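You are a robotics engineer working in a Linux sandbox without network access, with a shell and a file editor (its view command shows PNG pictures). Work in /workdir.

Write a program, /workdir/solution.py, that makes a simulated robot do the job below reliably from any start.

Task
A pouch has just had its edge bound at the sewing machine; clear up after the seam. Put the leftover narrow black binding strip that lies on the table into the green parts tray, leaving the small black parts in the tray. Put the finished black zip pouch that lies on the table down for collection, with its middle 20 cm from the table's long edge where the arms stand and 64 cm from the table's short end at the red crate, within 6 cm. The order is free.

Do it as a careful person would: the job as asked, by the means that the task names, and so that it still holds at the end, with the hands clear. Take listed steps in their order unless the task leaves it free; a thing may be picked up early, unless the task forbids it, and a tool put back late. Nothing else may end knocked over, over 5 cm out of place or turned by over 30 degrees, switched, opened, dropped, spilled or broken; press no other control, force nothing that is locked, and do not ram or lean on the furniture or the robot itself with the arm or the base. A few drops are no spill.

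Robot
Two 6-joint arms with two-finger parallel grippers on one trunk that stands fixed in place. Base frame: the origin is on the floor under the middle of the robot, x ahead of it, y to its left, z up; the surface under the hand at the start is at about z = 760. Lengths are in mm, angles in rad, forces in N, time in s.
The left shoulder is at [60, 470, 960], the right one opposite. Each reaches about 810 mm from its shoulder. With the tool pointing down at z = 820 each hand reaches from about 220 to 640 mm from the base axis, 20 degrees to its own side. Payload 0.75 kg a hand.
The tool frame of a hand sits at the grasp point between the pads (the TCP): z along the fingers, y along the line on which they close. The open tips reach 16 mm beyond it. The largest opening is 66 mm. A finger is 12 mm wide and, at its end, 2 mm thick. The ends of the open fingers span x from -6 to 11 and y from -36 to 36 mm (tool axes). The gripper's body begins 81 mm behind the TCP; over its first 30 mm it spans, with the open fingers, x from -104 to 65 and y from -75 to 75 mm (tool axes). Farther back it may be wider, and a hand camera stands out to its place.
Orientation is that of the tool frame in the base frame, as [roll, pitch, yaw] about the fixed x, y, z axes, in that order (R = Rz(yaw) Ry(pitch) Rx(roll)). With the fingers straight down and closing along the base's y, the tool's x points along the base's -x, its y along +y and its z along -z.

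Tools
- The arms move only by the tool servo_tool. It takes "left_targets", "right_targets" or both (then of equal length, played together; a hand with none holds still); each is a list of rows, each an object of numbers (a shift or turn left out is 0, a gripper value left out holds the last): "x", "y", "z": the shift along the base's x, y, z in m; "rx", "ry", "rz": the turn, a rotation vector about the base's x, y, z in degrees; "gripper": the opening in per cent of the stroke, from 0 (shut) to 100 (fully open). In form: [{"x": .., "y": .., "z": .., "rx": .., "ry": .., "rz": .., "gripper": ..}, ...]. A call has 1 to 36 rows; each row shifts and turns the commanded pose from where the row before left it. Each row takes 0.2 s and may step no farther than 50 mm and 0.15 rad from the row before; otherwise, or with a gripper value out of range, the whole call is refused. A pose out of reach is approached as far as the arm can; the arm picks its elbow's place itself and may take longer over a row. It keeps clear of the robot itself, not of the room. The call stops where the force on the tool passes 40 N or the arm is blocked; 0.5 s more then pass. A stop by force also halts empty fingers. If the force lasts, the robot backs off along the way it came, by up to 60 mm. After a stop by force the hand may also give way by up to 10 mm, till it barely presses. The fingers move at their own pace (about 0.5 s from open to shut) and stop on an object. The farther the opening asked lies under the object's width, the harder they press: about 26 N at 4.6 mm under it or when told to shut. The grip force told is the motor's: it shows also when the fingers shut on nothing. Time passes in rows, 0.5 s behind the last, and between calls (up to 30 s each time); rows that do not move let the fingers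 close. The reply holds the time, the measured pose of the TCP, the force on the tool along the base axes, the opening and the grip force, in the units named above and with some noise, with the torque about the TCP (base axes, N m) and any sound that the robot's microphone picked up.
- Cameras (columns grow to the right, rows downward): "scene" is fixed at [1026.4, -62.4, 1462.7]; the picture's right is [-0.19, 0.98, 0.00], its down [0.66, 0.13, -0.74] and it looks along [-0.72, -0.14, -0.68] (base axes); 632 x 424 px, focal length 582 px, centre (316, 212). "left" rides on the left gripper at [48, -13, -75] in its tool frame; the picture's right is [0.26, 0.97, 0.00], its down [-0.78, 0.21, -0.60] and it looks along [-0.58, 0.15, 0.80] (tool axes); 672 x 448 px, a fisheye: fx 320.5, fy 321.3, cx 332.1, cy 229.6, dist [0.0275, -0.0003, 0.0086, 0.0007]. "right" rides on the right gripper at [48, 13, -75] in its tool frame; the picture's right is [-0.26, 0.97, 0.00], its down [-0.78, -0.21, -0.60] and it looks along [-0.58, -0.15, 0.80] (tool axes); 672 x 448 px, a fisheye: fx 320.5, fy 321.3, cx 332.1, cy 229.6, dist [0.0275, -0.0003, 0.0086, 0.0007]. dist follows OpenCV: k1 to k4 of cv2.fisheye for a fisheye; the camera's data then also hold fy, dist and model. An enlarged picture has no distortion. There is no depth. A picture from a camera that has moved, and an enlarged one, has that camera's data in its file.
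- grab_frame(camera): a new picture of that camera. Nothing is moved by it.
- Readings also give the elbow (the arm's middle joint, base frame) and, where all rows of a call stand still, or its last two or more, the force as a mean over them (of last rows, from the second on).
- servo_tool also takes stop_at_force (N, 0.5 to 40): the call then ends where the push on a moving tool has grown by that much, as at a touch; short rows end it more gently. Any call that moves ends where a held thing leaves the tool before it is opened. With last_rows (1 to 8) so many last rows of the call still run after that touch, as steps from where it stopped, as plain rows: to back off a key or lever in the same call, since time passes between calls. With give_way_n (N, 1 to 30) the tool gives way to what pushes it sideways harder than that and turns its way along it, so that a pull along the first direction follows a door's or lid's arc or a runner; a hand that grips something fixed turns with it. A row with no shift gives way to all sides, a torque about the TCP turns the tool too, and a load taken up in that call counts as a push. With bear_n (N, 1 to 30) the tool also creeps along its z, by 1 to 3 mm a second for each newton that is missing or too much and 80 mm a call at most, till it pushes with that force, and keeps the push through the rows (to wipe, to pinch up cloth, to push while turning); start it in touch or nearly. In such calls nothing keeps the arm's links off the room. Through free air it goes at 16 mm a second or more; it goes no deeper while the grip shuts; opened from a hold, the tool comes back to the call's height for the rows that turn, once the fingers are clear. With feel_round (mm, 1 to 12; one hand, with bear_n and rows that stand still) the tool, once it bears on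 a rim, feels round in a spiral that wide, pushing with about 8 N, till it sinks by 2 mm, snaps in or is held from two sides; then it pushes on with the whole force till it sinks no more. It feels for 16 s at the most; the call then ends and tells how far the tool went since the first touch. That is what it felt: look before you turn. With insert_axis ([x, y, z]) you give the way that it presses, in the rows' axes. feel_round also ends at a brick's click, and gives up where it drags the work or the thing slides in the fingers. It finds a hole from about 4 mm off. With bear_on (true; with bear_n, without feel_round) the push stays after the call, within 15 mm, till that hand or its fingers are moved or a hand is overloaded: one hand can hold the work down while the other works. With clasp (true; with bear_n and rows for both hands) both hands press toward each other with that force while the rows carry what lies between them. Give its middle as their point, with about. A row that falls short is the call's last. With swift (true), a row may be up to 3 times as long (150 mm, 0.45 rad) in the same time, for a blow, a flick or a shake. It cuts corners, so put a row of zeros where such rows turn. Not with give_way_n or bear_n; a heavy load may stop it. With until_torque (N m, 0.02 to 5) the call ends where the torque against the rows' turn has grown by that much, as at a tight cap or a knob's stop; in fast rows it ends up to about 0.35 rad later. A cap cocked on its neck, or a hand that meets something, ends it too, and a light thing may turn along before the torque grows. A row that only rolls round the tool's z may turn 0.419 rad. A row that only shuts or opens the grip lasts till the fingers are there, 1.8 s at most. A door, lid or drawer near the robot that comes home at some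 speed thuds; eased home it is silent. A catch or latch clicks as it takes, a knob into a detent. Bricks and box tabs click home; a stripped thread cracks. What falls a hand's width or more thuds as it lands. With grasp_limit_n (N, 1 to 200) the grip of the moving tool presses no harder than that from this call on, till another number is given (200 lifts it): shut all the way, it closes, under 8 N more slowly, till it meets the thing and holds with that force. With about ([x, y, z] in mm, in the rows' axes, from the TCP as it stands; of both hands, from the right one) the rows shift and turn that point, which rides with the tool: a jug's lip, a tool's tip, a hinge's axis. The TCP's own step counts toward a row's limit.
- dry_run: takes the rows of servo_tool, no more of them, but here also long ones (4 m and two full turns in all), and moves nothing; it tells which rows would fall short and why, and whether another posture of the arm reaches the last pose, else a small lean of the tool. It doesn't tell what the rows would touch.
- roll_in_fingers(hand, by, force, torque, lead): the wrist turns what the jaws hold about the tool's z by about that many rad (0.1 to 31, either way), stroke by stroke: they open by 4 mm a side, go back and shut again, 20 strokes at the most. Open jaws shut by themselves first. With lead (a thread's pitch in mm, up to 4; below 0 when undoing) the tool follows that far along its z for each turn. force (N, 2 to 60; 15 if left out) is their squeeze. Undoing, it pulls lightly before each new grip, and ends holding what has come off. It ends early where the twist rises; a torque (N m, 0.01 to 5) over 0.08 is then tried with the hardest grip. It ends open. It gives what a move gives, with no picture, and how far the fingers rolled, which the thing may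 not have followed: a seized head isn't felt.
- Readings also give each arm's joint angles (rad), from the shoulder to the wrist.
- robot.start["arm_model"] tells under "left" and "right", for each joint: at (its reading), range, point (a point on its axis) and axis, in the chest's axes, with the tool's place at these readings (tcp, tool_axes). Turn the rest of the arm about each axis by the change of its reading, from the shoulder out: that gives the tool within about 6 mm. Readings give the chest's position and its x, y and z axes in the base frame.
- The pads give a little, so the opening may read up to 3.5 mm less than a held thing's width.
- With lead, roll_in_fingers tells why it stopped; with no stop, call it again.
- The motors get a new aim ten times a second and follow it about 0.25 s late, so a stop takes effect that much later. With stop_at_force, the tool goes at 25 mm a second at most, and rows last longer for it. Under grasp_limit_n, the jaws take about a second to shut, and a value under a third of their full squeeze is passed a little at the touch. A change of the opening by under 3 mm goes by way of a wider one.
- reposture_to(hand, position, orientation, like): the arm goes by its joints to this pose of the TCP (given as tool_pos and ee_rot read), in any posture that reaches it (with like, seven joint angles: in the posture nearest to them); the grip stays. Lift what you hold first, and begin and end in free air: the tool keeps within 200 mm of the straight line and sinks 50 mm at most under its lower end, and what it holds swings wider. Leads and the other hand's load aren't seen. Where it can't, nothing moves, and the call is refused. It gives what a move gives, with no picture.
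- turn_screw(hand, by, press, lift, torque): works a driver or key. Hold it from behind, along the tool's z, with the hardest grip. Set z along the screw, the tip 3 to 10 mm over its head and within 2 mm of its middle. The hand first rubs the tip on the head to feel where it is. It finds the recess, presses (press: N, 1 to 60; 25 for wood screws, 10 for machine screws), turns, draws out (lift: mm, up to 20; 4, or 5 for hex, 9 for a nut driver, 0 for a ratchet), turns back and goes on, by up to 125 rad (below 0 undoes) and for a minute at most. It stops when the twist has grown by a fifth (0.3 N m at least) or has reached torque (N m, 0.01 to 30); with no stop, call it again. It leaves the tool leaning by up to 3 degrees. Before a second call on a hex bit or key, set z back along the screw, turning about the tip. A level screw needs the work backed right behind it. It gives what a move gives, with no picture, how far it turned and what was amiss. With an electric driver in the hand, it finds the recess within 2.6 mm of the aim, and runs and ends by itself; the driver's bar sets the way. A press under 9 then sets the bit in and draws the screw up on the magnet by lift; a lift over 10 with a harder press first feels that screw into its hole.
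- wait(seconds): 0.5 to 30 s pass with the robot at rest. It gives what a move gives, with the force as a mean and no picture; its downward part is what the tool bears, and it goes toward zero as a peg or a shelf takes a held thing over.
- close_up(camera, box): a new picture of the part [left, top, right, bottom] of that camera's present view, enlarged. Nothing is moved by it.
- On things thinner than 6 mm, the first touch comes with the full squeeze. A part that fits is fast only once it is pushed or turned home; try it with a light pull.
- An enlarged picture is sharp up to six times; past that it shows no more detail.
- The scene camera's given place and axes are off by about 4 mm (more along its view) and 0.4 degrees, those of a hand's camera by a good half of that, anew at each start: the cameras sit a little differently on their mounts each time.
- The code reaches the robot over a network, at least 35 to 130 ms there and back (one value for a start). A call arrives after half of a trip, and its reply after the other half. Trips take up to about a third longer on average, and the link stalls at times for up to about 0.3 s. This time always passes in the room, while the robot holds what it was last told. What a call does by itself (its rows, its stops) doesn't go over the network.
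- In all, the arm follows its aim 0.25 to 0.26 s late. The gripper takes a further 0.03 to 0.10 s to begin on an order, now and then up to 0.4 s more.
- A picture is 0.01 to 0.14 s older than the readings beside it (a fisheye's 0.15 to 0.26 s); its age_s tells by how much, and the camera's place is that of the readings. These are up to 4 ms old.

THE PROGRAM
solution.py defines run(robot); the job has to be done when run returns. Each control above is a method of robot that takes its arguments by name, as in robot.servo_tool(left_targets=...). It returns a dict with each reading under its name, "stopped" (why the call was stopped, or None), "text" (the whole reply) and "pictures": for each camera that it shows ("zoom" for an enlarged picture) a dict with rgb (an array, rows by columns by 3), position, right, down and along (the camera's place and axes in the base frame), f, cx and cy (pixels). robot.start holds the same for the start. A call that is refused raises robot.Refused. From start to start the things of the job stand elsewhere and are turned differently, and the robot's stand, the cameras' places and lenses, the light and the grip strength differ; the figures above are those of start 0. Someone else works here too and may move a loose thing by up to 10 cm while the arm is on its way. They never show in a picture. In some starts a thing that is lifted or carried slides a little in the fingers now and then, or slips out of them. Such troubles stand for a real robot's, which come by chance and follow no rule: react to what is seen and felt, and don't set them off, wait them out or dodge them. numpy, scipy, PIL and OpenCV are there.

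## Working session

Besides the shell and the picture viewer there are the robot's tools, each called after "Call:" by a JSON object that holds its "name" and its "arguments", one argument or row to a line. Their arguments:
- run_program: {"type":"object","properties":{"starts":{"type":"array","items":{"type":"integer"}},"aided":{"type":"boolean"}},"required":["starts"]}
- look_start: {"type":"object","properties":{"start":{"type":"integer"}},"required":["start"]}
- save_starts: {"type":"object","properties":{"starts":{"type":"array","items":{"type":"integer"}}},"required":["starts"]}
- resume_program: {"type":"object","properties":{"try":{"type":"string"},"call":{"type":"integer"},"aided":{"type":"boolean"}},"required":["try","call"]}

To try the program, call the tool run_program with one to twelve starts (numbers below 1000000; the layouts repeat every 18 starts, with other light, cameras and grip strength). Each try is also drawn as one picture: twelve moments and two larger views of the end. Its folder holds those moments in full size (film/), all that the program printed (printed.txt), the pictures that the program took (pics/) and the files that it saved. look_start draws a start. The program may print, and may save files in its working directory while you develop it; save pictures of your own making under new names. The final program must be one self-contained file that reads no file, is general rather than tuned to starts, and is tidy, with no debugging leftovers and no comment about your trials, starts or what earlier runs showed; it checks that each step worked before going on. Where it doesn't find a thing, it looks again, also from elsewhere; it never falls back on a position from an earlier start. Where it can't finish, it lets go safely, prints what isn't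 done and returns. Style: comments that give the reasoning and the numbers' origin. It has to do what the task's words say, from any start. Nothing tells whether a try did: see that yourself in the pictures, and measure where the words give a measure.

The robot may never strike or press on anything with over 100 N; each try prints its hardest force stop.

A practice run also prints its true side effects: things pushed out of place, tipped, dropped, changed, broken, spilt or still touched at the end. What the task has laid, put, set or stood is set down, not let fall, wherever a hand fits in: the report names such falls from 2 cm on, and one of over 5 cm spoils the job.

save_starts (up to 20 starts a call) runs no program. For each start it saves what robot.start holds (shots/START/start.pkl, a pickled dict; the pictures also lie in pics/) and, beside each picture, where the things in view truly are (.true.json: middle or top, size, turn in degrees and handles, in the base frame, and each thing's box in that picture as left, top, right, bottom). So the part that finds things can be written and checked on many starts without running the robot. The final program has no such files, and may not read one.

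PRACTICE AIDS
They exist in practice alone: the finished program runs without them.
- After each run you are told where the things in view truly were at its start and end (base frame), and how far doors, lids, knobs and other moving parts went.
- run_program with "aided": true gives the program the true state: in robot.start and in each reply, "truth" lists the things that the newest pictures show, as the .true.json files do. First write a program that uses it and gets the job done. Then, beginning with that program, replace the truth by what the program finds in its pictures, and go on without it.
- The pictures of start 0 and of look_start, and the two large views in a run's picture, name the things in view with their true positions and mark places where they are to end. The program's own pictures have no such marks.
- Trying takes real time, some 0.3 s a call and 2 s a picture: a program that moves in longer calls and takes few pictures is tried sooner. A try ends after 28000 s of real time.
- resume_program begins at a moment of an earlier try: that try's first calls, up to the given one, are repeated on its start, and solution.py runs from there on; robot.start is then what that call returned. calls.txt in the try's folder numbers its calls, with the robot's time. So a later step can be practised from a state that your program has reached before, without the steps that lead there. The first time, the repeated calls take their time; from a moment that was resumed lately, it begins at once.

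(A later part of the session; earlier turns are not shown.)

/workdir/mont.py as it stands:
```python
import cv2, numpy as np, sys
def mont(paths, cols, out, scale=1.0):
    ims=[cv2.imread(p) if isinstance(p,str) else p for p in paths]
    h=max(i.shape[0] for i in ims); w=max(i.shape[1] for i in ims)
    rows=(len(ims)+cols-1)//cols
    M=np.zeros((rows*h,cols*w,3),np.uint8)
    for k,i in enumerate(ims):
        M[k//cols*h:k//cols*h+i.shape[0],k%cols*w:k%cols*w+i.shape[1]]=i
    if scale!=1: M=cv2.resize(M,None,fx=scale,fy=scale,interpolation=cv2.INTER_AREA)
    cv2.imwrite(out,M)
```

Call:
{"name": "run_program", "arguments": {
  "starts": [9000,9001,9002,9003,9004,9005,9006,9007,9008]
}}

```text
start 9000: the program ran to its end; ended at 122 s after 80 calls; force stops 0; side effects: none; picture: runs/021_start9000/film.png
truly, at the start (base frame, mm): binding strip at the needle middle [498.0, -119.0, 761.0]; green parts tray middle [451.0, 47.0, 775.0], turned 8.0 degrees; pouch at the needle middle [570.0, -440.0, 766.0]; table back strip top [382.0, -130.0, 760.0], turned 90.0 degrees; black strap slider middle [418.0, 69.0, 766.0], turned 119.0 degrees; black strap slider middle [425.0, 17.0, 766.0], turned 8.0 degrees; black strap slider middle [467.0, 76.0, 766.0], turned 156.0 degrees; black strap slider middle [474.0, 24.0, 766.0], turned 45.0 degrees; black strap slider middle [517.0, 83.0, 766.0], turned -167.0 degrees; black strap slider middle [524.0, 31.0, 766.0], turned 82.0 degrees; hand brush middle [428.0, 309.0, 799.0], turned 90.0 degrees; red thread cone middle [610.0, 365.0, 890.0], turned 90.0 degrees; presser foot lifter middle [765.0, -205.0, 902.0], turned to 84.5 degrees (shut 0.0, open 85.0)
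truly, at the end (base frame, mm): binding strip at the needle middle [450.0, 55.0, 774.0]; green parts tray middle [451.0, 47.0, 775.0], turned 8.0 degrees; pouch at the needle middle [444.0, -188.0, 766.0]; table back strip top [382.0, -130.0, 760.0], turned 90.0 degrees; hand brush middle [428.0, 309.0, 799.0], turned 90.0 degrees; red thread cone middle [610.0, 365.0, 890.0], turned 90.0 degrees; black strap slider middle [418.0, 69.0, 766.0], turned 119.0 degrees; black strap slider middle [467.0, 76.0, 766.0], turned 156.0 degrees
truly, parts that move: presser foot lifter turns from 0 (shut) to 85 (open) degrees: 84.5 at the start, 84.5 to 84.5 on the way, 84.5 at the end; bobbin winder latch turns from -35 (shut) to 10 (open) degrees: -35 at the start, -35 to -35 on the way, -35 at the end; bobbin winder spindle turns from 0 (shut) to 360 (open) degrees: 0 at the start, 0 to 0 on the way, 0 at the end; foot pressure knob turns from -180 (shut) to 180 (open) degrees: 0 at the start, 0 to 0 on the way, 0 at the end; presser foot slides from 0 (shut) to 14 (open) mm: 11.7 at the start, 11.7 to 11.7 on the way, 11.7 at the end; needle lamp switch turns from -40 (shut) to 40 (open) degrees: -40 at the start, -40 to -40 on the way, -40 at the end; walking foot slides from -10 (shut) to 10 (open) mm: 0 at the start, 0 to 0 on the way, 0 at the end; bobbin cover plate slides from 0 (shut) to 58 (open) mm: 0 at the start, 0 to 0 on the way, 0 at the end

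start 9001: the program ran to its end; ended at 118 s after 79 calls; force stops 0; side effects: none; picture: runs/021_start9001/film.png
truly, at the start (base frame, mm): binding strip at the needle middle [498.0, -69.0, 761.0]; green parts tray middle [397.0, 68.0, 775.0], turned -158.0 degrees; pouch at the needle middle [570.0, -390.0, 766.0]; table back strip top [382.0, -80.0, 760.0], turned 90.0 degrees; black strap slider middle [369.0, 84.0, 766.0], turned -120.0 degrees; black strap slider middle [322.0, 65.0, 766.0], turned -84.0 degrees; black strap slider middle [415.0, 104.0, 766.0], turned -157.0 degrees; black strap slider middle [388.0, 36.0, 766.0], turned -10.0 degrees; black strap slider middle [342.0, 17.0, 766.0], turned 28.0 degrees; black strap slider middle [435.0, 55.0, 766.0], turned -46.0 degrees; hand brush middle [434.0, 359.0, 799.0], turned 90.0 degrees; presser foot lifter middle [765.0, -155.0, 902.0], turned to 84.5 degrees (shut 0.0, open 85.0); red thread cone middle [610.0, 415.0, 890.0], turned 90.0 degrees; foot pressure knob middle [828.0, -139.0, 1048.0], turned to 0.0 degrees (shut -180.0, open 180.0)
truly, at the end (base frame, mm): binding strip at the needle middle [398.0, 67.0, 772.0]; green parts tray middle [397.0, 68.0, 775.0], turned -157.0 degrees; pouch at the needle middle [443.0, -137.0, 765.0]; table back strip top [382.0, -80.0, 760.0], turned 90.0 degrees; hand brush middle [434.0, 359.0, 799.0], turned 90.0 degrees; red thread cone middle [610.0, 415.0, 890.0], turned 90.0 degrees; black strap slider middle [415.0, 104.0, 766.0], turned -157.0 degrees; black strap slider middle [369.0, 84.0, 766.0], turned -120.0 degrees; black strap slider middle [322.0, 65.0, 766.0], turned -83.0 degrees; black strap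 slider middle [435.0, 55.0, 766.0], turned -46.0 degrees
truly, parts that move: presser foot lifter turns from 0 (shut) to 85 (open) degrees: 84.5 at the start, 84.5 to 84.5 on the way, 84.5 at the end; foot pressure knob turns from -180 (shut) to 180 (open) degrees: 0 at the start, 0 to 0 on the way, 0 at the end; needle lamp switch turns from -40 (shut) to 40 (open) degrees: -40 at the start, -40 to -40 on the way, -40 at the end; bobbin winder spindle turns from 0 (shut) to 360 (open) degrees: 0 at the start, 0 to 0 on the way, 0 at the end; bobbin winder latch turns from -35 (shut) to 10 (open) degrees: -35 at the start, -35 to -35 on the way, -35 at the end; presser foot slides from 0 (shut) to 14 (open) mm: 11.7 at the start, 11.7 to 11.7 on the way, 11.7 at the end; needle bar slides from -1 (shut) to 34 (open) mm: 0 at the start, 0 to 0 on the way, 0 at the end; bobbin cover plate slides from 0 (shut) to 58 (open) mm: 0 at the start, 0 to 0 on the way, 0 at the end

start 9002: the program ran to its end; ended at 176 s after 106 calls; force stops 0; side effects: none; picture: runs/021_start9002/film.png
truly, at the start (base frame, mm): binding strip at the needle middle [498.0, -19.0, 761.0]; green parts tray middle [515.0, 164.0, 775.0], turned 166.0 degrees; pouch at the needle middle [570.0, -340.0, 766.0]; table back strip top [382.0, -30.0, 760.0], turned 90.0 degrees; black strap slider middle [441.0, 156.0, 766.0], turned -9.0 degrees; black strap slider middle [454.0, 207.0, 766.0], turned -120.0 degrees; black strap slider middle [489.0, 144.0, 766.0], turned -46.0 degrees; black strap slider middle [502.0, 194.0, 766.0], turned -157.0 degrees; black strap slider middle [538.0, 131.0, 766.0], turned -83.0 degrees; black strap slider middle [551.0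, 182.0, 766.0], turned 166.0 degrees; hand brush middle [518.0, 409.0, 799.0], turned 90.0 degrees
truly, at the end (base frame, mm): binding strip at the needle middle [514.0, 164.0, 770.0]; green parts tray middle [515.0, 164.0, 775.0], turned 166.0 degrees; pouch at the needle middle [442.0, -81.0, 765.0]; table back strip top [382.0, -30.0, 760.0], turned 90.0 degrees; hand brush middle [518.0, 409.0, 799.0], turned 90.0 degrees; red thread cone middle [610.0, 465.0, 890.0], turned 90.0 degrees; black strap slider middle [454.0, 207.0, 766.0], turned -120.0 degrees; black strap slider middle [502.0, 194.0, 766.0], turned -158.0 degrees; black strap slider middle [441.0, 156.0, 766.0], turned -9.0 degrees; black strap slider middle [489.0, 144.0, 766.0], turned -46.0 degrees; black strap slider middle [550.0, 182.0, 766.0], turned 166.0 degrees
truly, parts that move: presser foot lifter turns from 0 (shut) to 85 (open) degrees: 84.5 at the start, 84.5 to 84.5 on the way, 84.5 at the end; presser foot slides from 0 (shut) to 14 (open) mm: 11.7 at the start, 11.7 to 11.7 on the way, 11.7 at the end; foot pressure knob turns from -180 (shut) to 180 (open) degrees: 0 at the start, 0 to 0 on the way, 0 at the end; needle lamp switch turns from -40 (shut) to 40 (open) degrees: -40 at the start, -40 to -40 on the way, -40 at the end; bobbin cover plate slides from 0 (shut) to 58 (open) mm: 0 at the start, 0 to 0 on the way, 0 at the end; bobbin winder spindle turns from 0 (shut) to 360 (open) degrees: 0 at the start, 0 to 0 on the way, 0 at the end; bobbin winder latch turns from -35 (shut) to 10 (open) degrees: -35 at the start, -35 to -35 on the way, -35 at the end; handwheel turns from 0 (shut) to 360 (open) degrees: 0 at the start, 0 to 0 on the way, 0 at the end

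start 9003: the program ran to its end; ended at 126 s after 81 calls; force stops 0; side effects: none; picture: runs/021_start9003/film.png
truly, at the start (base frame, mm): binding strip at the needle middle [548.0, -119.0, 761.0]; green parts tray middle [393.0, 13.0, 775.0], turned -20.0 degrees; pouch at the needle middle [620.0, -440.0, 766.0]; table back strip top [432.0, -130.0, 760.0], turned 90.0 degrees; black strap slider middle [374.0, 48.0, 766.0], turned 91.0 degrees; black strap slider middle [356.0, -1.0, 766.0], turned -20.0 degrees; black strap slider middle [421.0, 31.0, 766.0], turned 128.0 degrees; black strap slider middle [403.0, -18.0, 766.0], turned 17.0 degrees; black strap slider middle [468.0, 14.0, 766.0], turned 165.0 degrees; black strap slider middle [450.0, -35.0, 766.0], turned 54.0 degrees; hand brush middle [432.0, 270.0, 799.0], turned 90.0 degrees
truly, at the end (base frame, mm): binding strip at the needle middle [392.0, 13.0, 773.0]; green parts tray middle [393.0, 13.0, 775.0], turned -20.0 degrees; pouch at the needle middle [487.0, -189.0, 765.0]; table back strip top [432.0, -130.0, 760.0], turned 90.0 degrees; hand brush middle [432.0, 270.0, 799.0], turned 90.0 degrees; red thread cone middle [660.0, 365.0, 890.0], turned 90.0 degrees; black strap slider middle [374.0, 48.0, 766.0], turned 91.0 degrees
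truly, parts that move: presser foot lifter turns from 0 (shut) to 85 (open) degrees: 84.5 at the start, 84.5 to 84.5 on the way, 84.5 at the end; foot pressure knob turns from -180 (shut) to 180 (open) degrees: 0 at the start, 0 to 0 on the way, 0 at the end; needle lamp switch turns from -40 (shut) to 40 (open) degrees: -40 at the start, -40 to -40 on the way, -40 at the end; bobbin cover plate slides from 0 (shut) to 58 (open) mm: 0 at the start, 0 to 0 on the way, 0 at the end; presser foot slides from 0 (shut) to 14 (open) mm: 11.7 at the start, 11.7 to 11.7 on the way, 11.7 at the end; needle bar slides from -1 (shut) to 34 (open) mm: 0 at the start, 0 to 0 on the way, 0 at the end; walking foot slides from -10 (shut) to 10 (open) mm: 0 at the start, 0 to 0 on the way, 0 at the end

start 9004: the program ran to its end; ended at 181 s after 111 calls; force stops 0; side effects: none; picture: runs/021_start9004/film.png
truly, at the start (base frame, mm): binding strip at the needle middle [498.0, -19.0, 761.0]; green parts tray middle [497.0, 141.0, 775.0], turned -97.0 degrees; pouch at the needle middle [570.0, -340.0, 766.0]; table back strip top [382.0, -30.0, 760.0], turned 90.0 degrees; hand brush middle [382.0, 348.0, 799.0], turned 90.0 degrees; black strap slider middle [475.0, 174.0, 766.0], turned -97.0 degrees; black strap slider middle [469.0, 124.0, 766.0], turned -60.0 degrees; black strap slider middle [463.0, 75.0, 766.0], turned -23.0 degrees; black strap slider middle [526.0, 168.0, 766.0], turned 14.0 degrees; black strap slider middle [520.0, 118.0, 766.0], turned 51.0 degrees; black strap slider middle [515.0, 69.0, 766.0], turned 88.0 degrees; presser foot lifter middle [765.0, -105.0, 902.0], turned to 84.5 degrees (shut 0.0, open 85.0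)
truly, at the end (base frame, mm): binding strip at the needle middle [504.0, 141.0, 769.0]; green parts tray middle [497.0, 141.0, 775.0], turned -97.0 degrees; pouch at the needle middle [444.0, -92.0, 766.0]; table back strip top [382.0, -30.0, 760.0], turned 90.0 degrees; hand brush middle [382.0, 348.0, 799.0], turned 90.0 degrees; red thread cone middle [610.0, 465.0, 890.0], turned 90.0 degrees; black strap slider middle [475.0, 174.0, 766.0], turned -97.0 degrees; black strap slider middle [526.0, 168.0, 766.0], turned 14.0 degrees; black strap slider middle [469.0, 124.0, 766.0], turned -60.0 degrees; black strap slider middle [520.0, 118.0, 766.0], turned 51.0 degrees
truly, parts that move: presser foot lifter turns from 0 (shut) to 85 (open) degrees: 84.5 at the start, 84.5 to 84.5 on the way, 84.5 at the end; presser foot slides from 0 (shut) to 14 (open) mm: 11.7 at the start, 11.7 to 11.7 on the way, 11.7 at the end; foot pressure knob turns from -180 (shut) to 180 (open) degrees: 0 at the start, 0 to 0 on the way, 0 at the end; bobbin cover plate slides from 0 (shut) to 58 (open) mm: 0 at the start, 0 to 0 on the way, 0 at the end; needle bar slides from -1 (shut) to 34 (open) mm: 0 at the start, 0 to 0 on the way, 0 at the end; handwheel turns from 0 (shut) to 360 (open) degrees: 0 at the start, 0 to 0 on the way, 0 at the end; needle lamp switch turns from -40 (shut) to 40 (open) degrees: -40 at the start, -40 to -40 on the way, -40 at the end; walking foot slides from -10 (shut) to 10 (open) mm: 0 at the start, 0 to 0 on the way, 0 at the end

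start 9005: the program ran to its end; ended at 121 s after 81 calls; force stops 0; side effects: none; picture: runs/021_start9005/film.png
truly, at the start (base frame, mm): binding strip at the needle middle [548.0, -119.0, 761.0]; green parts tray middle [475.0, 11.0, 775.0], turned -16.0 degrees; pouch at the needle middle [620.0, -440.0, 766.0]; table back strip top [432.0, -130.0, 760.0], turned 90.0 degrees; black strap slider middle [453.0, 44.0, 766.0], turned 96.0 degrees; black strap slider middle [439.0, -6.0, 766.0], turned -15.0 degrees; black strap slider middle [501.0, 31.0, 766.0], turned 132.0 degrees; black strap slider middle [487.0, -19.0, 766.0], turned 22.0 degrees; hand brush middle [354.0, 309.0, 799.0], turned 90.0 degrees; black strap slider middle [549.0, 17.0, 766.0], turned 170.0 degrees; black strap slider middle [536.0, -33.0, 766.0], turned 58.0 degrees; red thread cone middle [660.0, 365.0, 890.0], turned 90.0 degrees
truly, at the end (base frame, mm): binding strip at the needle middle [476.0, 16.0, 770.0]; green parts tray middle [475.0, 11.0, 775.0], turned -15.0 degrees; pouch at the needle middle [488.0, -189.0, 765.0]; table back strip top [432.0, -130.0, 760.0], turned 90.0 degrees; hand brush middle [354.0, 309.0, 799.0], turned 90.0 degrees; red thread cone middle [660.0, 365.0, 890.0], turned 90.0 degrees
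truly, parts that move: presser foot lifter turns from 0 (shut) to 85 (open) degrees: 84.5 at the start, 84.5 to 84.5 on the way, 84.5 at the end; foot pressure knob turns from -180 (shut) to 180 (open) degrees: 0 at the start, 0 to 0 on the way, 0 at the end; presser foot slides from 0 (shut) to 14 (open) mm: 11.7 at the start, 11.7 to 11.7 on the way, 11.7 at the end; walking foot slides from -10 (shut) to 10 (open) mm: 0 at the start, 0 to 0 on the way, 0 at the end; bobbin cover plate slides from 0 (shut) to 58 (open) mm: 0 at the start, 0 to 0 on the way, 0 at the end; needle bar slides from -1 (shut) to 34 (open) mm: 0 at the start, 0 to 0 on the way, 0 at the end; bobbin winder spindle turns from 0 (shut) to 360 (open) degrees: 0 at the start, 0 to 0 on the way, 0 at the end

start 9006: the program ran to its end; ended at 175 s after 110 calls; force stops 0; side effects: none; picture: runs/021_start9006/film.png
truly, at the start (base frame, mm): binding strip at the needle middle [498.0, -19.0, 761.0]; green parts tray middle [474.0, 137.0, 775.0], turned -119.0 degrees; pouch at the needle middle [570.0, -340.0, 766.0]; table back strip top [382.0, -30.0, 760.0], turned 90.0 degrees; black strap slider middle [463.0, 63.0, 766.0], turned 66.0 degrees; black strap slider middle [417.0, 89.0, 766.0], turned -45.0 degrees; black strap slider middle [442.0, 132.0, 766.0], turned -82.0 degrees; black strap slider middle [466.0, 176.0, 766.0], turned -119.0 degrees; black strap slider middle [487.0, 107.0, 766.0], turned 29.0 degrees; black strap slider middle [511.0, 151.0, 766.0], turned -8.0 degrees; presser foot lifter middle [765.0, -105.0, 902.0], turned to 84.5 degrees (shut 0.0, open 85.0); hand brush middle [452.0, 410.0, 799.0], turned 90.0 degrees
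truly, at the end (base frame, mm): binding strip at the needle middle [468.0, 141.0, 772.0]; green parts tray middle [474.0, 137.0, 775.0], turned -119.0 degrees; pouch at the needle middle [441.0, -90.0, 765.0]; table back strip top [382.0, -30.0, 760.0], turned 90.0 degrees; hand brush middle [452.0, 410.0, 799.0], turned 90.0 degrees; red thread cone middle [610.0, 465.0, 890.0], turned 90.0 degrees; black strap slider middle [466.0, 176.0, 766.0], turned -119.0 degrees; black strap slider middle [442.0, 132.0, 766.0], turned -82.0 degrees; black strap slider middle [511.0, 151.0, 766.0], turned -8.0 degrees; black strap slider middle [417.0, 89.0, 766.0], turned -45.0 degrees; black strap slider middle [487.0, 107.0, 766.0], turned 29.0 degrees
truly, parts that move: presser foot lifter turns from 0 (shut) to 85 (open) degrees: 84.5 at the start, 84.5 to 84.5 on the way, 84.5 at the end; presser foot slides from 0 (shut) to 14 (open) mm: 11.7 at the start, 11.7 to 11.7 on the way, 11.7 at the end; foot pressure knob turns from -180 (shut) to 180 (open) degrees: 0 at the start, 0 to 0 on the way, 0 at the end; needle lamp switch turns from -40 (shut) to 40 (open) degrees: -40 at the start, -40 to -40 on the way, -40 at the end; bobbin cover plate slides from 0 (shut) to 58 (open) mm: 0 at the start, 0 to 0 on the way, 0 at the end; handwheel turns from 0 (shut) to 360 (open) degrees: 0 at the start, 0 to 0 on the way, 0 at the end; needle bar slides from -1 (shut) to 34 (open) mm: 0 at the start, 0 to 0 on the way, 0 at the end; walking foot slides from -10 (shut) to 10 (open) mm: 0 at the start, 0 to 0 on the way, 0 at the end

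start 9007: the program ran to its end; ended at 168 s after 116 calls; force stops 0; side effects: none; picture: runs/021_start9007/film.png
truly, at the start (base frame, mm): binding strip at the needle middle [548.0, -69.0, 761.0]; green parts tray middle [502.0, 83.0, 775.0], turned -128.0 degrees; pouch at the needle middle [620.0, -390.0, 766.0]; table back strip top [432.0, -80.0, 760.0], turned 90.0 degrees; black strap slider middle [469.0, 83.0, 766.0], turned -91.0 degrees; black strap slider middle [500.0, 123.0, 766.0], turned -128.0 degrees; black strap slider middle [439.0, 44.0, 766.0], turned -54.0 degrees; black strap slider middle [510.0, 51.0, 766.0], turned 20.0 degrees; black strap slider middle [541.0, 91.0, 766.0], turned -17.0 degrees; black strap slider middle [480.0, 12.0, 766.0], turned 57.0 degrees; hand brush middle [552.0, 359.0, 799.0], turned 90.0 degrees; red thread cone middle [660.0, 415.0, 890.0], turned 90.0 degrees; presser foot lifter middle [815.0, -155.0, 902.0], turned to 84.5 degrees (shut 0.0, open 85.0)
truly, at the end (base frame, mm): binding strip at the needle middle [497.0, 87.0, 775.0]; green parts tray middle [502.0, 83.0, 775.0], turned -128.0 degrees; pouch at the needle middle [489.0, -137.0, 765.0]; table back strip top [432.0, -80.0, 760.0], turned 90.0 degrees; hand brush middle [552.0, 359.0, 799.0], turned 90.0 degrees; red thread cone middle [660.0, 415.0, 890.0], turned 90.0 degrees; black strap slider middle [500.0, 123.0, 766.0], turned -128.0 degrees
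truly, parts that move: presser foot lifter turns from 0 (shut) to 85 (open) degrees: 84.5 at the start, 84.5 to 84.5 on the way, 84.5 at the end; presser foot slides from 0 (shut) to 14 (open) mm: 11.7 at the start, 11.7 to 11.7 on the way, 11.7 at the end; foot pressure knob turns from -180 (shut) to 180 (open) degrees: 0 at the start, 0 to 0 on the way, 0 at the end; needle lamp switch turns from -40 (shut) to 40 (open) degrees: -40 at the start, -40 to -40 on the way, -40 at the end; bobbin cover plate slides from 0 (shut) to 58 (open) mm: 0 at the start, 0 to 0 on the way, 0 at the end; needle bar slides from -1 (shut) to 34 (open) mm: 0 at the start, 0 to 0 on the way, 0 at the end; bobbin winder spindle turns from 0 (shut) to 360 (open) degrees: 0 at the start, 0 to 0 on the way, 0 at the end; bobbin winder latch turns from -35 (shut) to 10 (open) degrees: -35 at the start, -35 to -35 on the way, -35 at the end

start 9008: the program ran to its end; ended at 117 s after 78 calls; force stops 0; side effects: none; picture: runs/021_start9008/film.png
truly, at the start (base frame, mm): binding strip at the needle middle [548.0, -119.0, 761.0]; green parts tray middle [408.0, 27.0, 775.0], turned -147.0 degrees; pouch at the needle middle [620.0, -440.0, 766.0]; table back strip top [432.0, -130.0, 760.0], turned 90.0 degrees; black strap slider middle [377.0, 38.0, 766.0], turned -110.0 degrees; black strap slider middle [335.0, 11.0, 766.0], turned -73.0 degrees; black strap slider middle [419.0, 65.0, 766.0], turned -147.0 degrees; black strap slider middle [405.0, -6.0, 766.0], turned 1.0 degrees; black strap slider middle [363.0, -33.0, 766.0], turned 38.0 degrees; black strap slider middle [447.0, 21.0, 766.0], turned -36.0 degrees; hand brush middle [328.0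, 309.0, 799.0], turned 90.0 degrees; red thread cone middle [660.0, 365.0, 890.0], turned 90.0 degrees
truly, at the end (base frame, mm): binding strip at the needle middle [403.0, 32.0, 770.0]; green parts tray middle [408.0, 27.0, 775.0], turned -147.0 degrees; pouch at the needle middle [497.0, -189.0, 766.0]; table back strip top [432.0, -130.0, 760.0], turned 90.0 degrees; hand brush middle [328.0, 309.0, 799.0], turned 90.0 degrees; red thread cone middle [660.0, 365.0, 890.0], turned 90.0 degrees
truly, parts that move: presser foot lifter turns from 0 (shut) to 85 (open) degrees: 84.5 at the start, 84.5 to 84.5 on the way, 84.5 at the end; presser foot slides from 0 (shut) to 14 (open) mm: 11.7 at the start, 11.7 to 11.7 on the way, 11.7 at the end; bobbin cover plate slides from 0 (shut) to 58 (open) mm: 0 at the start, 0 to 0 on the way, 0 at the end; needle lamp switch turns from -40 (shut) to 40 (open) degrees: -40 at the start, -40 to -40 on the way, -40 at the end; needle bar slides from -1 (shut) to 34 (open) mm: 0 at the start, 0 to 0 on the way, 0 at the end; foot pressure knob turns from -180 (shut) to 180 (open) degrees: 0 at the start, 0 to 0 on the way, 0 at the end
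```

Call:
{"name": "run_program", "arguments": {
  "starts": [9009,9010,9011,9012,9013,9014,9015,9016,9017]
}}

```text
start 9009: the program ran to its end; ended at 175 s after 119 calls; force stops 0; side effects: none; picture: runs/022_start9009/film.png
truly, at the start (base frame, mm): binding strip at the needle middle [498.0, -119.0, 761.0]; green parts tray middle [412.0, 116.0, 775.0], turned 11.0 degrees; pouch at the needle middle [570.0, -440.0, 766.0]; table back strip top [382.0, -130.0, 760.0], turned 90.0 degrees; black strap slider middle [378.0, 136.0, 766.0], turned 122.0 degrees; black strap slider middle [388.0, 85.0, 766.0], turned 11.0 degrees; black strap slider middle [427.0, 145.0, 766.0], turned 159.0 degrees; black strap slider middle [437.0, 94.0, 766.0], turned 48.0 degrees; black strap slider middle [476.0, 155.0, 766.0], turned -164.0 degrees; black strap slider middle [486.0, 104.0, 766.0], turned 85.0 degrees; red thread cone middle [610.0, 365.0, 890.0], turned 90.0 degrees; hand brush middle [382.0, 424.0, 799.0], turned 90.0 degrees; presser foot lifter middle [765.0, -205.0, 902.0], turned to 84.5 degrees (shut 0.0, open 85.0)
truly, at the end (base frame, mm): binding strip at the needle middle [410.0, 120.0, 772.0]; green parts tray middle [412.0, 116.0, 775.0], turned 11.0 degrees; pouch at the needle middle [447.0, -184.0, 766.0]; table back strip top [382.0, -130.0, 760.0], turned 90.0 degrees; hand brush middle [382.0, 424.0, 799.0], turned 90.0 degrees; red thread cone middle [610.0, 365.0, 890.0], turned 90.0 degrees; black strap slider middle [378.0, 136.0, 766.0], turned 122.0 degrees; black strap slider middle [427.0, 145.0, 766.0], turned 159.0 degrees; black strap slider middle [476.0, 155.0, 766.0], turned -164.0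 degrees; black strap slider middle [388.0, 85.0, 766.0], turned 11.0 degrees; black strap slider middle [437.0, 94.0, 766.0], turned 48.0 degrees; black strap slider middle [486.0, 104.0, 766.0], turned 85.0 degrees
truly, parts that move: presser foot lifter turns from 0 (shut) to 85 (open) degrees: 84.5 at the start, 84.5 to 84.5 on the way, 84.5 at the end; bobbin winder latch turns from -35 (shut) to 10 (open) degrees: -35 at the start, -35 to -35 on the way, -35 at the end; bobbin winder spindle turns from 0 (shut) to 360 (open) degrees: 0 at the start, 0 to 0 on the way, 0 at the end; foot pressure knob turns from -180 (shut) to 180 (open) degrees: 0 at the start, 0 to 0 on the way, 0 at the end; presser foot slides from 0 (shut) to 14 (open) mm: 11.7 at the start, 11.7 to 11.7 on the way, 11.7 at the end; needle lamp switch turns from -40 (shut) to 40 (open) degrees: -40 at the start, -40 to -40 on the way, -40 at the end; bobbin cover plate slides from 0 (shut) to 58 (open) mm: 0 at the start, 0 to 0 on the way, 0 at the end; needle bar slides from -1 (shut) to 34 (open) mm: 0 at the start, 0 to 0 on the way, 0 at the end

start 9010: the program ran to its end; ended at 124 s after 78 calls; force stops 0; side effects: none; picture: runs/022_start9010/film.png
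truly, at the start (base frame, mm): binding strip at the needle middle [498.0, -119.0, 761.0]; green parts tray middle [432.0, 68.0, 775.0], turned -106.0 degrees; pouch at the needle middle [570.0, -440.0, 766.0]; table back strip top [382.0, -130.0, 760.0], turned 90.0 degrees; black strap slider middle [415.0, 104.0, 766.0], turned -106.0 degrees; black strap slider middle [401.0, 56.0, 766.0], turned -69.0 degrees; black strap slider middle [388.0, 8.0, 766.0], turned -32.0 degrees; black strap slider middle [465.0, 90.0, 766.0], turned 5.0 degrees; black strap slider middle [451.0, 42.0, 766.0], turned 42.0 degrees; black strap slider middle [437.0, -6.0, 766.0], turned 79.0 degrees; hand brush middle [305.0, 309.0, 799.0], turned 90.0 degrees; presser foot lifter middle [765.0, -205.0, 902.0], turned to 84.5 degrees (shut 0.0, open 85.0); red thread cone middle [610.0, 365.0, 890.0], turned 90.0 degrees; foot pressure knob middle [828.0, -189.0, 1048.0], turned to 0.0 degrees (shut -180.0, open 180.0)
truly, at the end (base frame, mm): binding strip at the needle middle [420.0, 71.0, 769.0]; green parts tray middle [432.0, 68.0, 775.0], turned -106.0 degrees; pouch at the needle middle [442.0, -181.0, 765.0]; table back strip top [382.0, -130.0, 760.0], turned 90.0 degrees; hand brush middle [305.0, 309.0, 799.0], turned 90.0 degrees; red thread cone middle [610.0, 365.0, 890.0], turned 90.0 degrees; black strap slider middle [415.0, 104.0, 766.0], turned -106.0 degrees; black strap slider middle [465.0, 90.0, 766.0], turned 5.0 degrees; black strap slider middle [393.0, 53.0, 766.0], turned -70.0 degrees
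truly, parts that move: presser foot lifter turns from 0 (shut) to 85 (open) degrees: 84.5 at the start, 84.5 to 84.5 on the way, 84.5 at the end; foot pressure knob turns from -180 (shut) to 180 (open) degrees: 0 at the start, 0 to 0 on the way, 0 at the end; needle lamp switch turns from -40 (shut) to 40 (open) degrees: -40 at the start, -40 to -40 on the way, -40 at the end; presser foot slides from 0 (shut) to 14 (open) mm: 11.7 at the start, 11.7 to 11.7 on the way, 11.7 at the end; needle bar slides from -1 (shut) to 34 (open) mm: 0 at the start, 0 to 0 on the way, 0 at the end; bobbin cover plate slides from 0 (shut) to 58 (open) mm: 0 at the start, 0 to 0 on the way, 0 at the end; handwheel turns from 0 (shut) to 360 (open) degrees: 0 at the start, 0 to 0 on the way, 0 at the end

start 9011: the program ran to its end; ended at 175 s after 109 calls; force stops 0; side effects: none; picture: runs/022_start9011/film.png
truly, at the start (base frame, mm): binding strip at the needle middle [498.0, -19.0, 761.0]; green parts tray middle [429.0, 117.0, 775.0], turned -4.0 degrees; pouch at the needle middle [570.0, -340.0, 766.0]; table back strip top [382.0, -30.0, 760.0], turned 90.0 degrees; black strap slider middle [397.0, 93.0, 766.0], turned -4.0 degrees; black strap slider middle [447.0, 90.0, 766.0], turned 33.0 degrees; black strap slider middle [401.0, 145.0, 766.0], turned 107.0 degrees; black strap slider middle [497.0, 86.0, 766.0], turned 70.0 degrees; black strap slider middle [451.0, 142.0, 766.0], turned 144.0 degrees; black strap slider middle [501.0, 138.0, 766.0], turned -179.0 degrees; presser foot lifter middle [765.0, -105.0, 902.0], turned to 84.5 degrees (shut 0.0, open 85.0)
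truly, at the end (base frame, mm): binding strip at the needle middle [429.0, 126.0, 772.0]; green parts tray middle [429.0, 117.0, 775.0], turned -4.0 degrees; pouch at the needle middle [442.0, -89.0, 765.0]; table back strip top [382.0, -30.0, 760.0], turned 90.0 degrees; hand brush middle [382.0, 517.0, 799.0], turned 90.0 degrees; red thread cone middle [610.0, 465.0, 890.0], turned 90.0 degrees; black strap slider middle [401.0, 145.0, 766.0], turned 107.0 degrees; black strap slider middle [451.0, 142.0, 766.0], turned 144.0 degrees; black strap slider middle [501.0, 138.0, 766.0], turned -179.0 degrees; black strap slider middle [397.0, 93.0, 766.0], turned -4.0 degrees; black strap slider middle [447.0, 90.0, 766.0], turned 33.0 degrees; black strap slider middle [497.0, 86.0, 766.0], turned 70.0 degrees
truly, parts that move: presser foot lifter turns from 0 (shut) to 85 (open) degrees: 84.5 at the start, 84.5 to 84.5 on the way, 84.5 at the end; presser foot slides from 0 (shut) to 14 (open) mm: 11.7 at the start, 11.7 to 11.7 on the way, 11.7 at the end; foot pressure knob turns from -180 (shut) to 180 (open) degrees: 0 at the start, 0 to 0 on the way, 0 at the end; bobbin cover plate slides from 0 (shut) to 58 (open) mm: 0 at the start, 0 to 0 on the way, 0 at the end; bobbin winder spindle turns from 0 (shut) to 360 (open) degrees: 0 at the start, 0 to 0 on the way, 0 at the end; bobbin winder latch turns from -35 (shut) to 10 (open) degrees: -35 at the start, -35 to -35 on the way, -35 at the end; needle lamp switch turns from -40 (shut) to 40 (open) degrees: -40 at the start, -40 to -40 on the way, -40 at the end

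start 9012: the program ran to its end; ended at 185 s after 113 calls; force stops 0; side effects: none; picture: runs/022_start9012/film.png
truly, at the start (base frame, mm): binding strip at the needle middle [498.0, -119.0, 761.0]; green parts tray middle [507.0, 40.0, 775.0], turned 10.0 degrees; pouch at the needle middle [570.0, -440.0, 766.0]; table back strip top [382.0, -130.0, 760.0], turned 90.0 degrees; black strap slider middle [473.0, 60.0, 766.0], turned 121.0 degrees; black strap slider middle [482.0, 9.0, 766.0], turned 10.0 degrees; black strap slider middle [522.0, 69.0, 766.0], turned 158.0 degrees; black strap slider middle [531.0, 18.0, 766.0], turned 47.0 degrees; black strap slider middle [571.0, 78.0, 766.0], turned -165.0 degrees; black strap slider middle [581.0, 27.0, 766.0], turned 84.0 degrees; hand brush middle [507.0, 309.0, 799.0], turned 90.0 degrees; presser foot lifter middle [765.0, -205.0, 902.0], turned to 84.5 degrees (shut 0.0, open 85.0); red thread cone middle [610.0, 365.0, 890.0], turned 90.0 degrees; foot pressure knob middle [828.0, -189.0, 1048.0], turned to 0.0 degrees (shut -180.0, open 180.0)
truly, at the end (base frame, mm): binding strip at the needle middle [509.0, 41.0, 772.0]; green parts tray middle [508.0, 41.0, 775.0], turned 10.0 degrees; pouch at the needle middle [445.0, -195.0, 765.0]; table back strip top [382.0, -130.0, 760.0], turned 90.0 degrees; hand brush middle [507.0, 309.0, 799.0], turned 90.0 degrees; red thread cone middle [610.0, 365.0, 890.0], turned 90.0 degrees
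truly, parts that move: presser foot lifter turns from 0 (shut) to 85 (open) degrees: 84.5 at the start, 84.5 to 84.5 on the way, 84.5 at the end; foot pressure knob turns from -180 (shut) to 180 (open) degrees: 0 at the start, 0 to 0 on the way, 0 at the end; bobbin winder latch turns from -35 (shut) to 10 (open) degrees: -35 at the start, -35 to -35 on the way, -35 at the end; bobbin winder spindle turns from 0 (shut) to 360 (open) degrees: 0 at the start, 0 to 0 on the way, 0 at the end; presser foot slides from 0 (shut) to 14 (open) mm: 11.7 at the start, 11.7 to 11.7 on the way, 11.7 at the end; needle lamp switch turns from -40 (shut) to 40 (open) degrees: -40 at the start, -40 to -40 on the way, -40 at the end; walking foot slides from -10 (shut) to 10 (open) mm: 0 at the start, 0 to 0 on the way, 0 at the end; bobbin cover plate slides from 0 (shut) to 58 (open) mm: 0 at the start, 0 to 0 on the way, 0 at the end

start 9013: the program ran to its end; ended at 124 s after 79 calls; force stops 0; side effects: none; picture: runs/022_start9013/film.png
truly, at the start (base frame, mm): binding strip at the needle middle [548.0, -119.0, 761.0]; green parts tray middle [381.0, 73.0, 775.0], turned -2.0 degrees; pouch at the needle middle [620.0, -440.0, 766.0]; table back strip top [432.0, -130.0, 760.0], turned 90.0 degrees; black strap slider middle [352.0, 100.0, 766.0], turned 109.0 degrees; black strap slider middle [402.0, 98.0, 766.0], turned 146.0 degrees; black strap slider middle [350.0, 48.0, 766.0], turned -2.0 degrees; black strap slider middle [400.0, 46.0, 766.0], turned 35.0 degrees; black strap slider middle [452.0, 97.0, 766.0], turned -177.0 degrees; black strap slider middle [450.0, 45.0, 766.0], turned 72.0 degrees; hand brush middle [432.0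, 353.0, 799.0], turned 90.0 degrees; red thread cone middle [660.0, 365.0, 890.0], turned 90.0 degrees
truly, at the end (base frame, mm): binding strip at the needle middle [380.0, 66.0, 770.0]; green parts tray middle [381.0, 73.0, 775.0], turned -2.0 degrees; pouch at the needle middle [486.0, -184.0, 765.0]; table back strip top [432.0, -130.0, 760.0], turned 90.0 degrees; hand brush middle [432.0, 353.0, 799.0], turned 90.0 degrees; red thread cone middle [660.0, 365.0, 890.0], turned 90.0 degrees; black strap slider middle [352.0, 100.0, 766.0], turned 109.0 degrees; black strap slider middle [402.0, 98.0, 766.0], turned 146.0 degrees; black strap slider middle [452.0, 97.0, 766.0], turned -177.0 degrees; black strap slider middle [350.0, 48.0, 766.0], turned -2.0 degrees
truly, parts that move: presser foot lifter turns from 0 (shut) to 85 (open) degrees: 84.5 at the start, 84.5 to 84.5 on the way, 84.5 at the end; presser foot slides from 0 (shut) to 14 (open) mm: 11.7 at the start, 11.7 to 11.7 on the way, 11.7 at the end; foot pressure knob turns from -180 (shut) to 180 (open) degrees: 0 at the start, 0 to 0 on the way, 0 at the end; needle lamp switch turns from -40 (shut) to 40 (open) degrees: -40 at the start, -40 to -40 on the way, -40 at the end; bobbin cover plate slides from 0 (shut) to 58 (open) mm: 0 at the start, 0 to 0 on the way, 0 at the end; needle bar slides from -1 (shut) to 34 (open) mm: 0 at the start, 0 to 0 on the way, 0 at the end; walking foot slides from -10 (shut) to 10 (open) mm: 0 at the start, 0 to 0 on the way, 0 at the end; thread take-up lever turns from -2 (shut) to 66 (open) degrees: 0 at the start, 0 to 0 on the way, 0 at the end

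start 9014: the program ran to its end; ended at 174 s after 109 calls; force stops 0; side effects: none; picture: runs/022_start9014/film.png
truly, at the start (base frame, mm): binding strip at the needle middle [498.0, -69.0, 761.0]; green parts tray middle [428.0, 86.0, 775.0], turned -12.0 degrees; pouch at the needle middle [570.0, -390.0, 766.0]; table back strip top [382.0, -80.0, 760.0], turned 90.0 degrees; black strap slider middle [393.0, 67.0, 766.0], turned -12.0 degrees; black strap slider middle [404.0, 118.0, 766.0], turned 99.0 degrees; black strap slider middle [442.0, 57.0, 766.0], turned 25.0 degrees; black strap slider middle [453.0, 107.0, 766.0], turned 136.0 degrees; black strap slider middle [491.0, 46.0, 766.0], turned 62.0 degrees; black strap slider middle [502.0, 97.0, 766.0], turned 173.0 degrees; hand brush middle [436.0, 359.0, 799.0], turned 90.0 degrees
truly, at the end (base frame, mm): binding strip at the needle middle [427.0, 84.0, 771.0]; green parts tray middle [428.0, 86.0, 775.0], turned -12.0 degrees; pouch at the needle middle [443.0, -137.0, 765.0]; table back strip top [382.0, -80.0, 760.0], turned 90.0 degrees; hand brush middle [436.0, 359.0, 799.0], turned 90.0 degrees; red thread cone middle [610.0, 415.0, 890.0], turned 90.0 degrees; black strap slider middle [404.0, 118.0, 766.0], turned 99.0 degrees; black strap slider middle [453.0, 107.0, 766.0], turned 136.0 degrees; black strap slider middle [393.0, 67.0, 766.0], turned -12.0 degrees; black strap slider middle [502.0, 97.0, 766.0], turned 173.0 degrees; black strap slider middle [442.0, 57.0, 766.0], turned 25.0 degrees
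truly, parts that move: presser foot lifter turns from 0 (shut) to 85 (open) degrees: 84.5 at the start, 84.5 to 84.5 on the way, 84.5 at the end; presser foot slides from 0 (shut) to 14 (open) mm: 11.7 at the start, 11.7 to 11.7 on the way, 11.7 at the end; foot pressure knob turns from -180 (shut) to 180 (open) degrees: 0 at the start, 0 to 0 on the way, 0 at the end; needle lamp switch turns from -40 (shut) to 40 (open) degrees: -40 at the start, -40 to -40 on the way, -40 at the end; bobbin cover plate slides from 0 (shut) to 58 (open) mm: 0 at the start, 0 to 0 on the way, 0 at the end; needle bar slides from -1 (shut) to 34 (open) mm: 0 at the start, 0 to 0 on the way, 0 at the end; bobbin winder spindle turns from 0 (shut) to 360 (open) degrees: 0 at the start, 0 to 0 on the way, 0 at the end; bobbin winder latch turns from -35 (shut) to 10 (open) degrees: -35 at the start, -35 to -35 on the way, -35 at the end

start 9015: the program ran to its end; ended at 172 s after 111 calls; force stops 0; side effects: none; picture: runs/022_start9015/film.png
truly, at the start (base frame, mm): binding strip at the needle middle [498.0, -69.0, 761.0]; green parts tray middle [464.0, 157.0, 775.0], turned 154.0 degrees; pouch at the needle middle [570.0, -390.0, 766.0]; table back strip top [382.0, -80.0, 760.0], turned 90.0 degrees; black strap slider middle [390.0, 164.0, 766.0], turned -21.0 degrees; black strap slider middle [435.0, 142.0, 766.0], turned -58.0 degrees; black strap slider middle [412.0, 211.0, 766.0], turned -132.0 degrees; black strap slider middle [480.0, 120.0, 766.0], turned -95.0 degrees; black strap slider middle [457.0, 189.0, 766.0], turned -169.0 degrees; black strap slider middle [502.0, 167.0, 766.0], turned 154.0 degrees; hand brush middle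 [288.0, 359.0, 799.0], turned 90.0 degrees; presser foot lifter middle [765.0, -155.0, 902.0], turned to 84.5 degrees (shut 0.0, open 85.0); red thread cone middle [610.0, 415.0, 890.0], turned 90.0 degrees
truly, at the end (base frame, mm): binding strip at the needle middle [471.0, 171.0, 771.0]; green parts tray middle [464.0, 157.0, 775.0], turned 154.0 degrees; pouch at the needle middle [438.0, -132.0, 766.0]; table back strip top [382.0, -80.0, 760.0], turned 90.0 degrees; hand brush middle [288.0, 359.0, 799.0], turned 90.0 degrees; red thread cone middle [610.0, 415.0, 890.0], turned 90.0 degrees; black strap slider middle [412.0, 211.0, 766.0], turned -132.0 degrees; black strap slider middle [390.0, 164.0, 766.0], turned -21.0 degrees; black strap slider middle [457.0, 189.0, 766.0], turned -169.0 degrees; black strap slider middle [435.0, 142.0, 766.0], turned -58.0 degrees; black strap slider middle [502.0, 167.0, 766.0], turned 154.0 degrees; black strap slider middle [480.0, 120.0, 766.0], turned -95.0 degrees
truly, parts that move: presser foot lifter turns from 0 (shut) to 85 (open) degrees: 84.5 at the start, 84.5 to 84.5 on the way, 84.5 at the end; presser foot slides from 0 (shut) to 14 (open) mm: 11.7 at the start, 11.7 to 11.7 on the way, 11.7 at the end; foot pressure knob turns from -180 (shut) to 180 (open) degrees: 0 at the start, 0 to 0 on the way, 0 at the end; needle lamp switch turns from -40 (shut) to 40 (open) degrees: -40 at the start, -40 to -40 on the way, -40 at the end; bobbin cover plate slides from 0 (shut) to 58 (open) mm: 0 at the start, 0 to 0 on the way, 0 at the end; needle bar slides from -1 (shut) to 34 (open) mm: 0 at the start, 0 to 0 on the way, 0 at the end; bobbin winder spindle turns from 0 (shut) to 360 (open) degrees: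 0 at the start, 0 to 0 on the way, 0 at the end; bobbin winder latch turns from -35 (shut) to 10 (open) degrees: -35 at the start, -35 to -35 on the way, -35 at the end

start 9016: the program ran to its end; ended at 171 s after 102 calls; force stops 0; side effects: none; picture: runs/022_start9016/film.png
truly, at the start (base frame, mm): binding strip at the needle middle [498.0, -19.0, 761.0]; green parts tray middle [519.0, 132.0, 775.0], turned -83.0 degrees; pouch at the needle middle [570.0, -340.0, 766.0]; table back strip top [382.0, -30.0, 760.0], turned 90.0 degrees; black strap slider middle [490.0, 159.0, 766.0], turned -83.0 degrees; black strap slider middle [496.0, 109.0, 766.0], turned -46.0 degrees; black strap slider middle [541.0, 165.0, 766.0], turned 28.0 degrees; black strap slider middle [501.0, 59.0, 766.0], turned -9.0 degrees; black strap slider middle [547.0, 115.0, 766.0], turned 65.0 degrees; black strap slider middle [553.0, 66.0, 766.0], turned 102.0 degrees; red thread cone middle [610.0, 465.0, 890.0], turned 90.0 degrees; hand brush middle [382.0, 512.0, 799.0], turned 90.0 degrees
truly, at the end (base frame, mm): binding strip at the needle middle [524.0, 132.0, 770.0]; green parts tray middle [519.0, 132.0, 775.0], turned -83.0 degrees; pouch at the needle middle [452.0, -91.0, 765.0]; table back strip top [382.0, -30.0, 760.0], turned 90.0 degrees; hand brush middle [382.0, 512.0, 799.0], turned 90.0 degrees; red thread cone middle [610.0, 465.0, 890.0], turned 90.0 degrees; black strap slider middle [490.0, 159.0, 766.0], turned -83.0 degrees; black strap slider middle [541.0, 165.0, 766.0], turned 28.0 degrees; black strap slider middle [496.0, 109.0, 766.0], turned -46.0 degrees
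truly, parts that move: presser foot lifter turns from 0 (shut) to 85 (open) degrees: 84.5 at the start, 84.5 to 84.5 on the way, 84.5 at the end; presser foot slides from 0 (shut) to 14 (open) mm: 11.7 at the start, 11.7 to 11.7 on the way, 11.7 at the end; foot pressure knob turns from -180 (shut) to 180 (open) degrees: 0 at the start, 0 to 0 on the way, 0 at the end; needle lamp switch turns from -40 (shut) to 40 (open) degrees: -40 at the start, -40 to -40 on the way, -40 at the end; bobbin cover plate slides from 0 (shut) to 58 (open) mm: 0 at the start, 0 to 0 on the way, 0 at the end; handwheel turns from 0 (shut) to 360 (open) degrees: 0 at the start, 0 to 0 on the way, 0 at the end; needle bar slides from -1 (shut) to 34 (open) mm: 0 at the start, 0 to 0 on the way, 0 at the end

start 9017: the program ran to its end; ended at 188 s after 113 calls; force stops 0; side effects: none; picture: runs/022_start9017/film.png
truly, at the start (base frame, mm): binding strip at the needle middle [498.0, -19.0, 761.0]; green parts tray middle [457.0, 194.0, 775.0], turned -17.0 degrees; pouch at the needle middle [570.0, -340.0, 766.0]; table back strip top [382.0, -30.0, 760.0], turned 90.0 degrees; black strap slider middle [421.0, 178.0, 766.0], turned -17.0 degrees; black strap slider middle [436.0, 227.0, 766.0], turned 94.0 degrees; black strap slider middle [469.0, 163.0, 766.0], turned 20.0 degrees; black strap slider middle [484.0, 213.0, 766.0], turned 131.0 degrees; black strap slider middle [517.0, 149.0, 766.0], turned 57.0 degrees; black strap slider middle [532.0, 199.0, 766.0], turned 168.0 degrees; red thread cone middle [610.0, 465.0, 890.0], turned 90.0 degrees; hand brush middle [382.0, 508.0, 799.0], turned 90.0 degrees; bobbin winder latch middle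 [819.0, 267.0, 1020.0], turned to -35.0 degrees (shut -35.0, open 10.0); bobbin winder spindle middle [824.0, 235.0, 1014.0], turned to 0.0 degrees (shut 0.0, open 360.0); presser foot lifter middle [765.0, -105.0, 902.0], turned to 84.5 degrees (shut 0.0, open 85.0)
truly, at the end (base frame, mm): binding strip at the needle middle [459.0, 205.0, 772.0]; green parts tray middle [457.0, 194.0, 775.0], turned -17.0 degrees; pouch at the needle middle [443.0, -89.0, 765.0]; table back strip top [382.0, -30.0, 760.0], turned 90.0 degrees; hand brush middle [382.0, 508.0, 799.0], turned 90.0 degrees; red thread cone middle [610.0, 465.0, 890.0], turned 90.0 degrees; black strap slider middle [436.0, 227.0, 766.0], turned 94.0 degrees; black strap slider middle [484.0, 213.0, 766.0], turned 131.0 degrees; black strap slider middle [421.0, 178.0, 766.0], turned -17.0 degrees; black strap slider middle [469.0, 163.0, 766.0], turned 20.0 degrees; black strap slider middle [532.0, 199.0, 766.0], turned 168.0 degrees; black strap slider middle [517.0, 149.0, 766.0], turned 57.0 degrees
truly, parts that move: bobbin winder latch turns from -35 (shut) to 10 (open) degrees: -35 at the start, -35 to -35 on the way, -35 at the end; bobbin winder spindle turns from 0 (shut) to 360 (open) degrees: 0 at the start, 0 to 0 on the way, 0 at the end; presser foot lifter turns from 0 (shut) to 85 (open) degrees: 84.5 at the start, 84.5 to 84.5 on the way, 84.5 at the end; presser foot slides from 0 (shut) to 14 (open) mm: 11.7 at the start, 11.7 to 11.7 on the way, 11.7 at the end; foot pressure knob turns from -180 (shut) to 180 (open) degrees: 0 at the start, 0 to 0 on the way, 0 at the end; needle lamp switch turns from -40 (shut) to 40 (open) degrees: -40 at the start, -40 to -40 on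 the way, -40 at the end; bobbin cover plate slides from 0 (shut) to 58 (open) mm: 0 at the start, 0 to 0 on the way, 0 at the end; needle bar slides from -1 (shut) to 34 (open) mm: 0 at the start, 0 to 0 on the way, 0 at the end
```

```bash
cd /workdir && cat runs/02[12]*/printed.txt | head; cat > fin.py <<'E'
import glob,cv2,numpy as np
from mont import mont
A=[];B=[]
for d in sorted(glob.glob('runs/02[12]_start*')):
    best=None
    for f in sorted(glob.glob(d+'/pics/*.png')):
        if 'scene' in f: continue
        im=cv2.imread(f); b,g,r=np.moveaxis(cv2.blur(im,(3,3)).astype(float),-1,0); m=(g-np.maximum(r,b)>.15*g+3)
        m=cv2.morphologyEx(m.astype(np.uint8),cv2.MORPH_OPEN,np.ones((5,5)))
        if m.sum()>14000:
            y,x=np.nonzero(m)
            if abs(x.mean()-336)<90: best=im,x.mean(),y.mean()
    im,x,y=best; c=cv2.getRectSubPix(im,(250,300),(x,y)); cv2.putText(c,d[-4:],(5,20),0,.6,(0,0,255),2); A.append(c)
    e=cv2.imread(sorted(glob.glob(d+'/film/*.png'))[-1]); e=cv2.resize(e,(260,174),interpolation=cv2.INTER_AREA); cv2.putText(e,d[-4:],(5,15),0,.5,(0,0,255),2); B.append(e)
mont(A,6,'v/fin_trays.png',1.0); mont(B,6,'v/fin_ends.png',1.0)
E
python fin.py; md5sum solution.py runs/022_start9017/solution.py
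```

```text
55c38155fdb094a214f9102869c15fca  solution.py
55c38155fdb094a214f9102869c15fca  runs/022_start9017/solution.py
```

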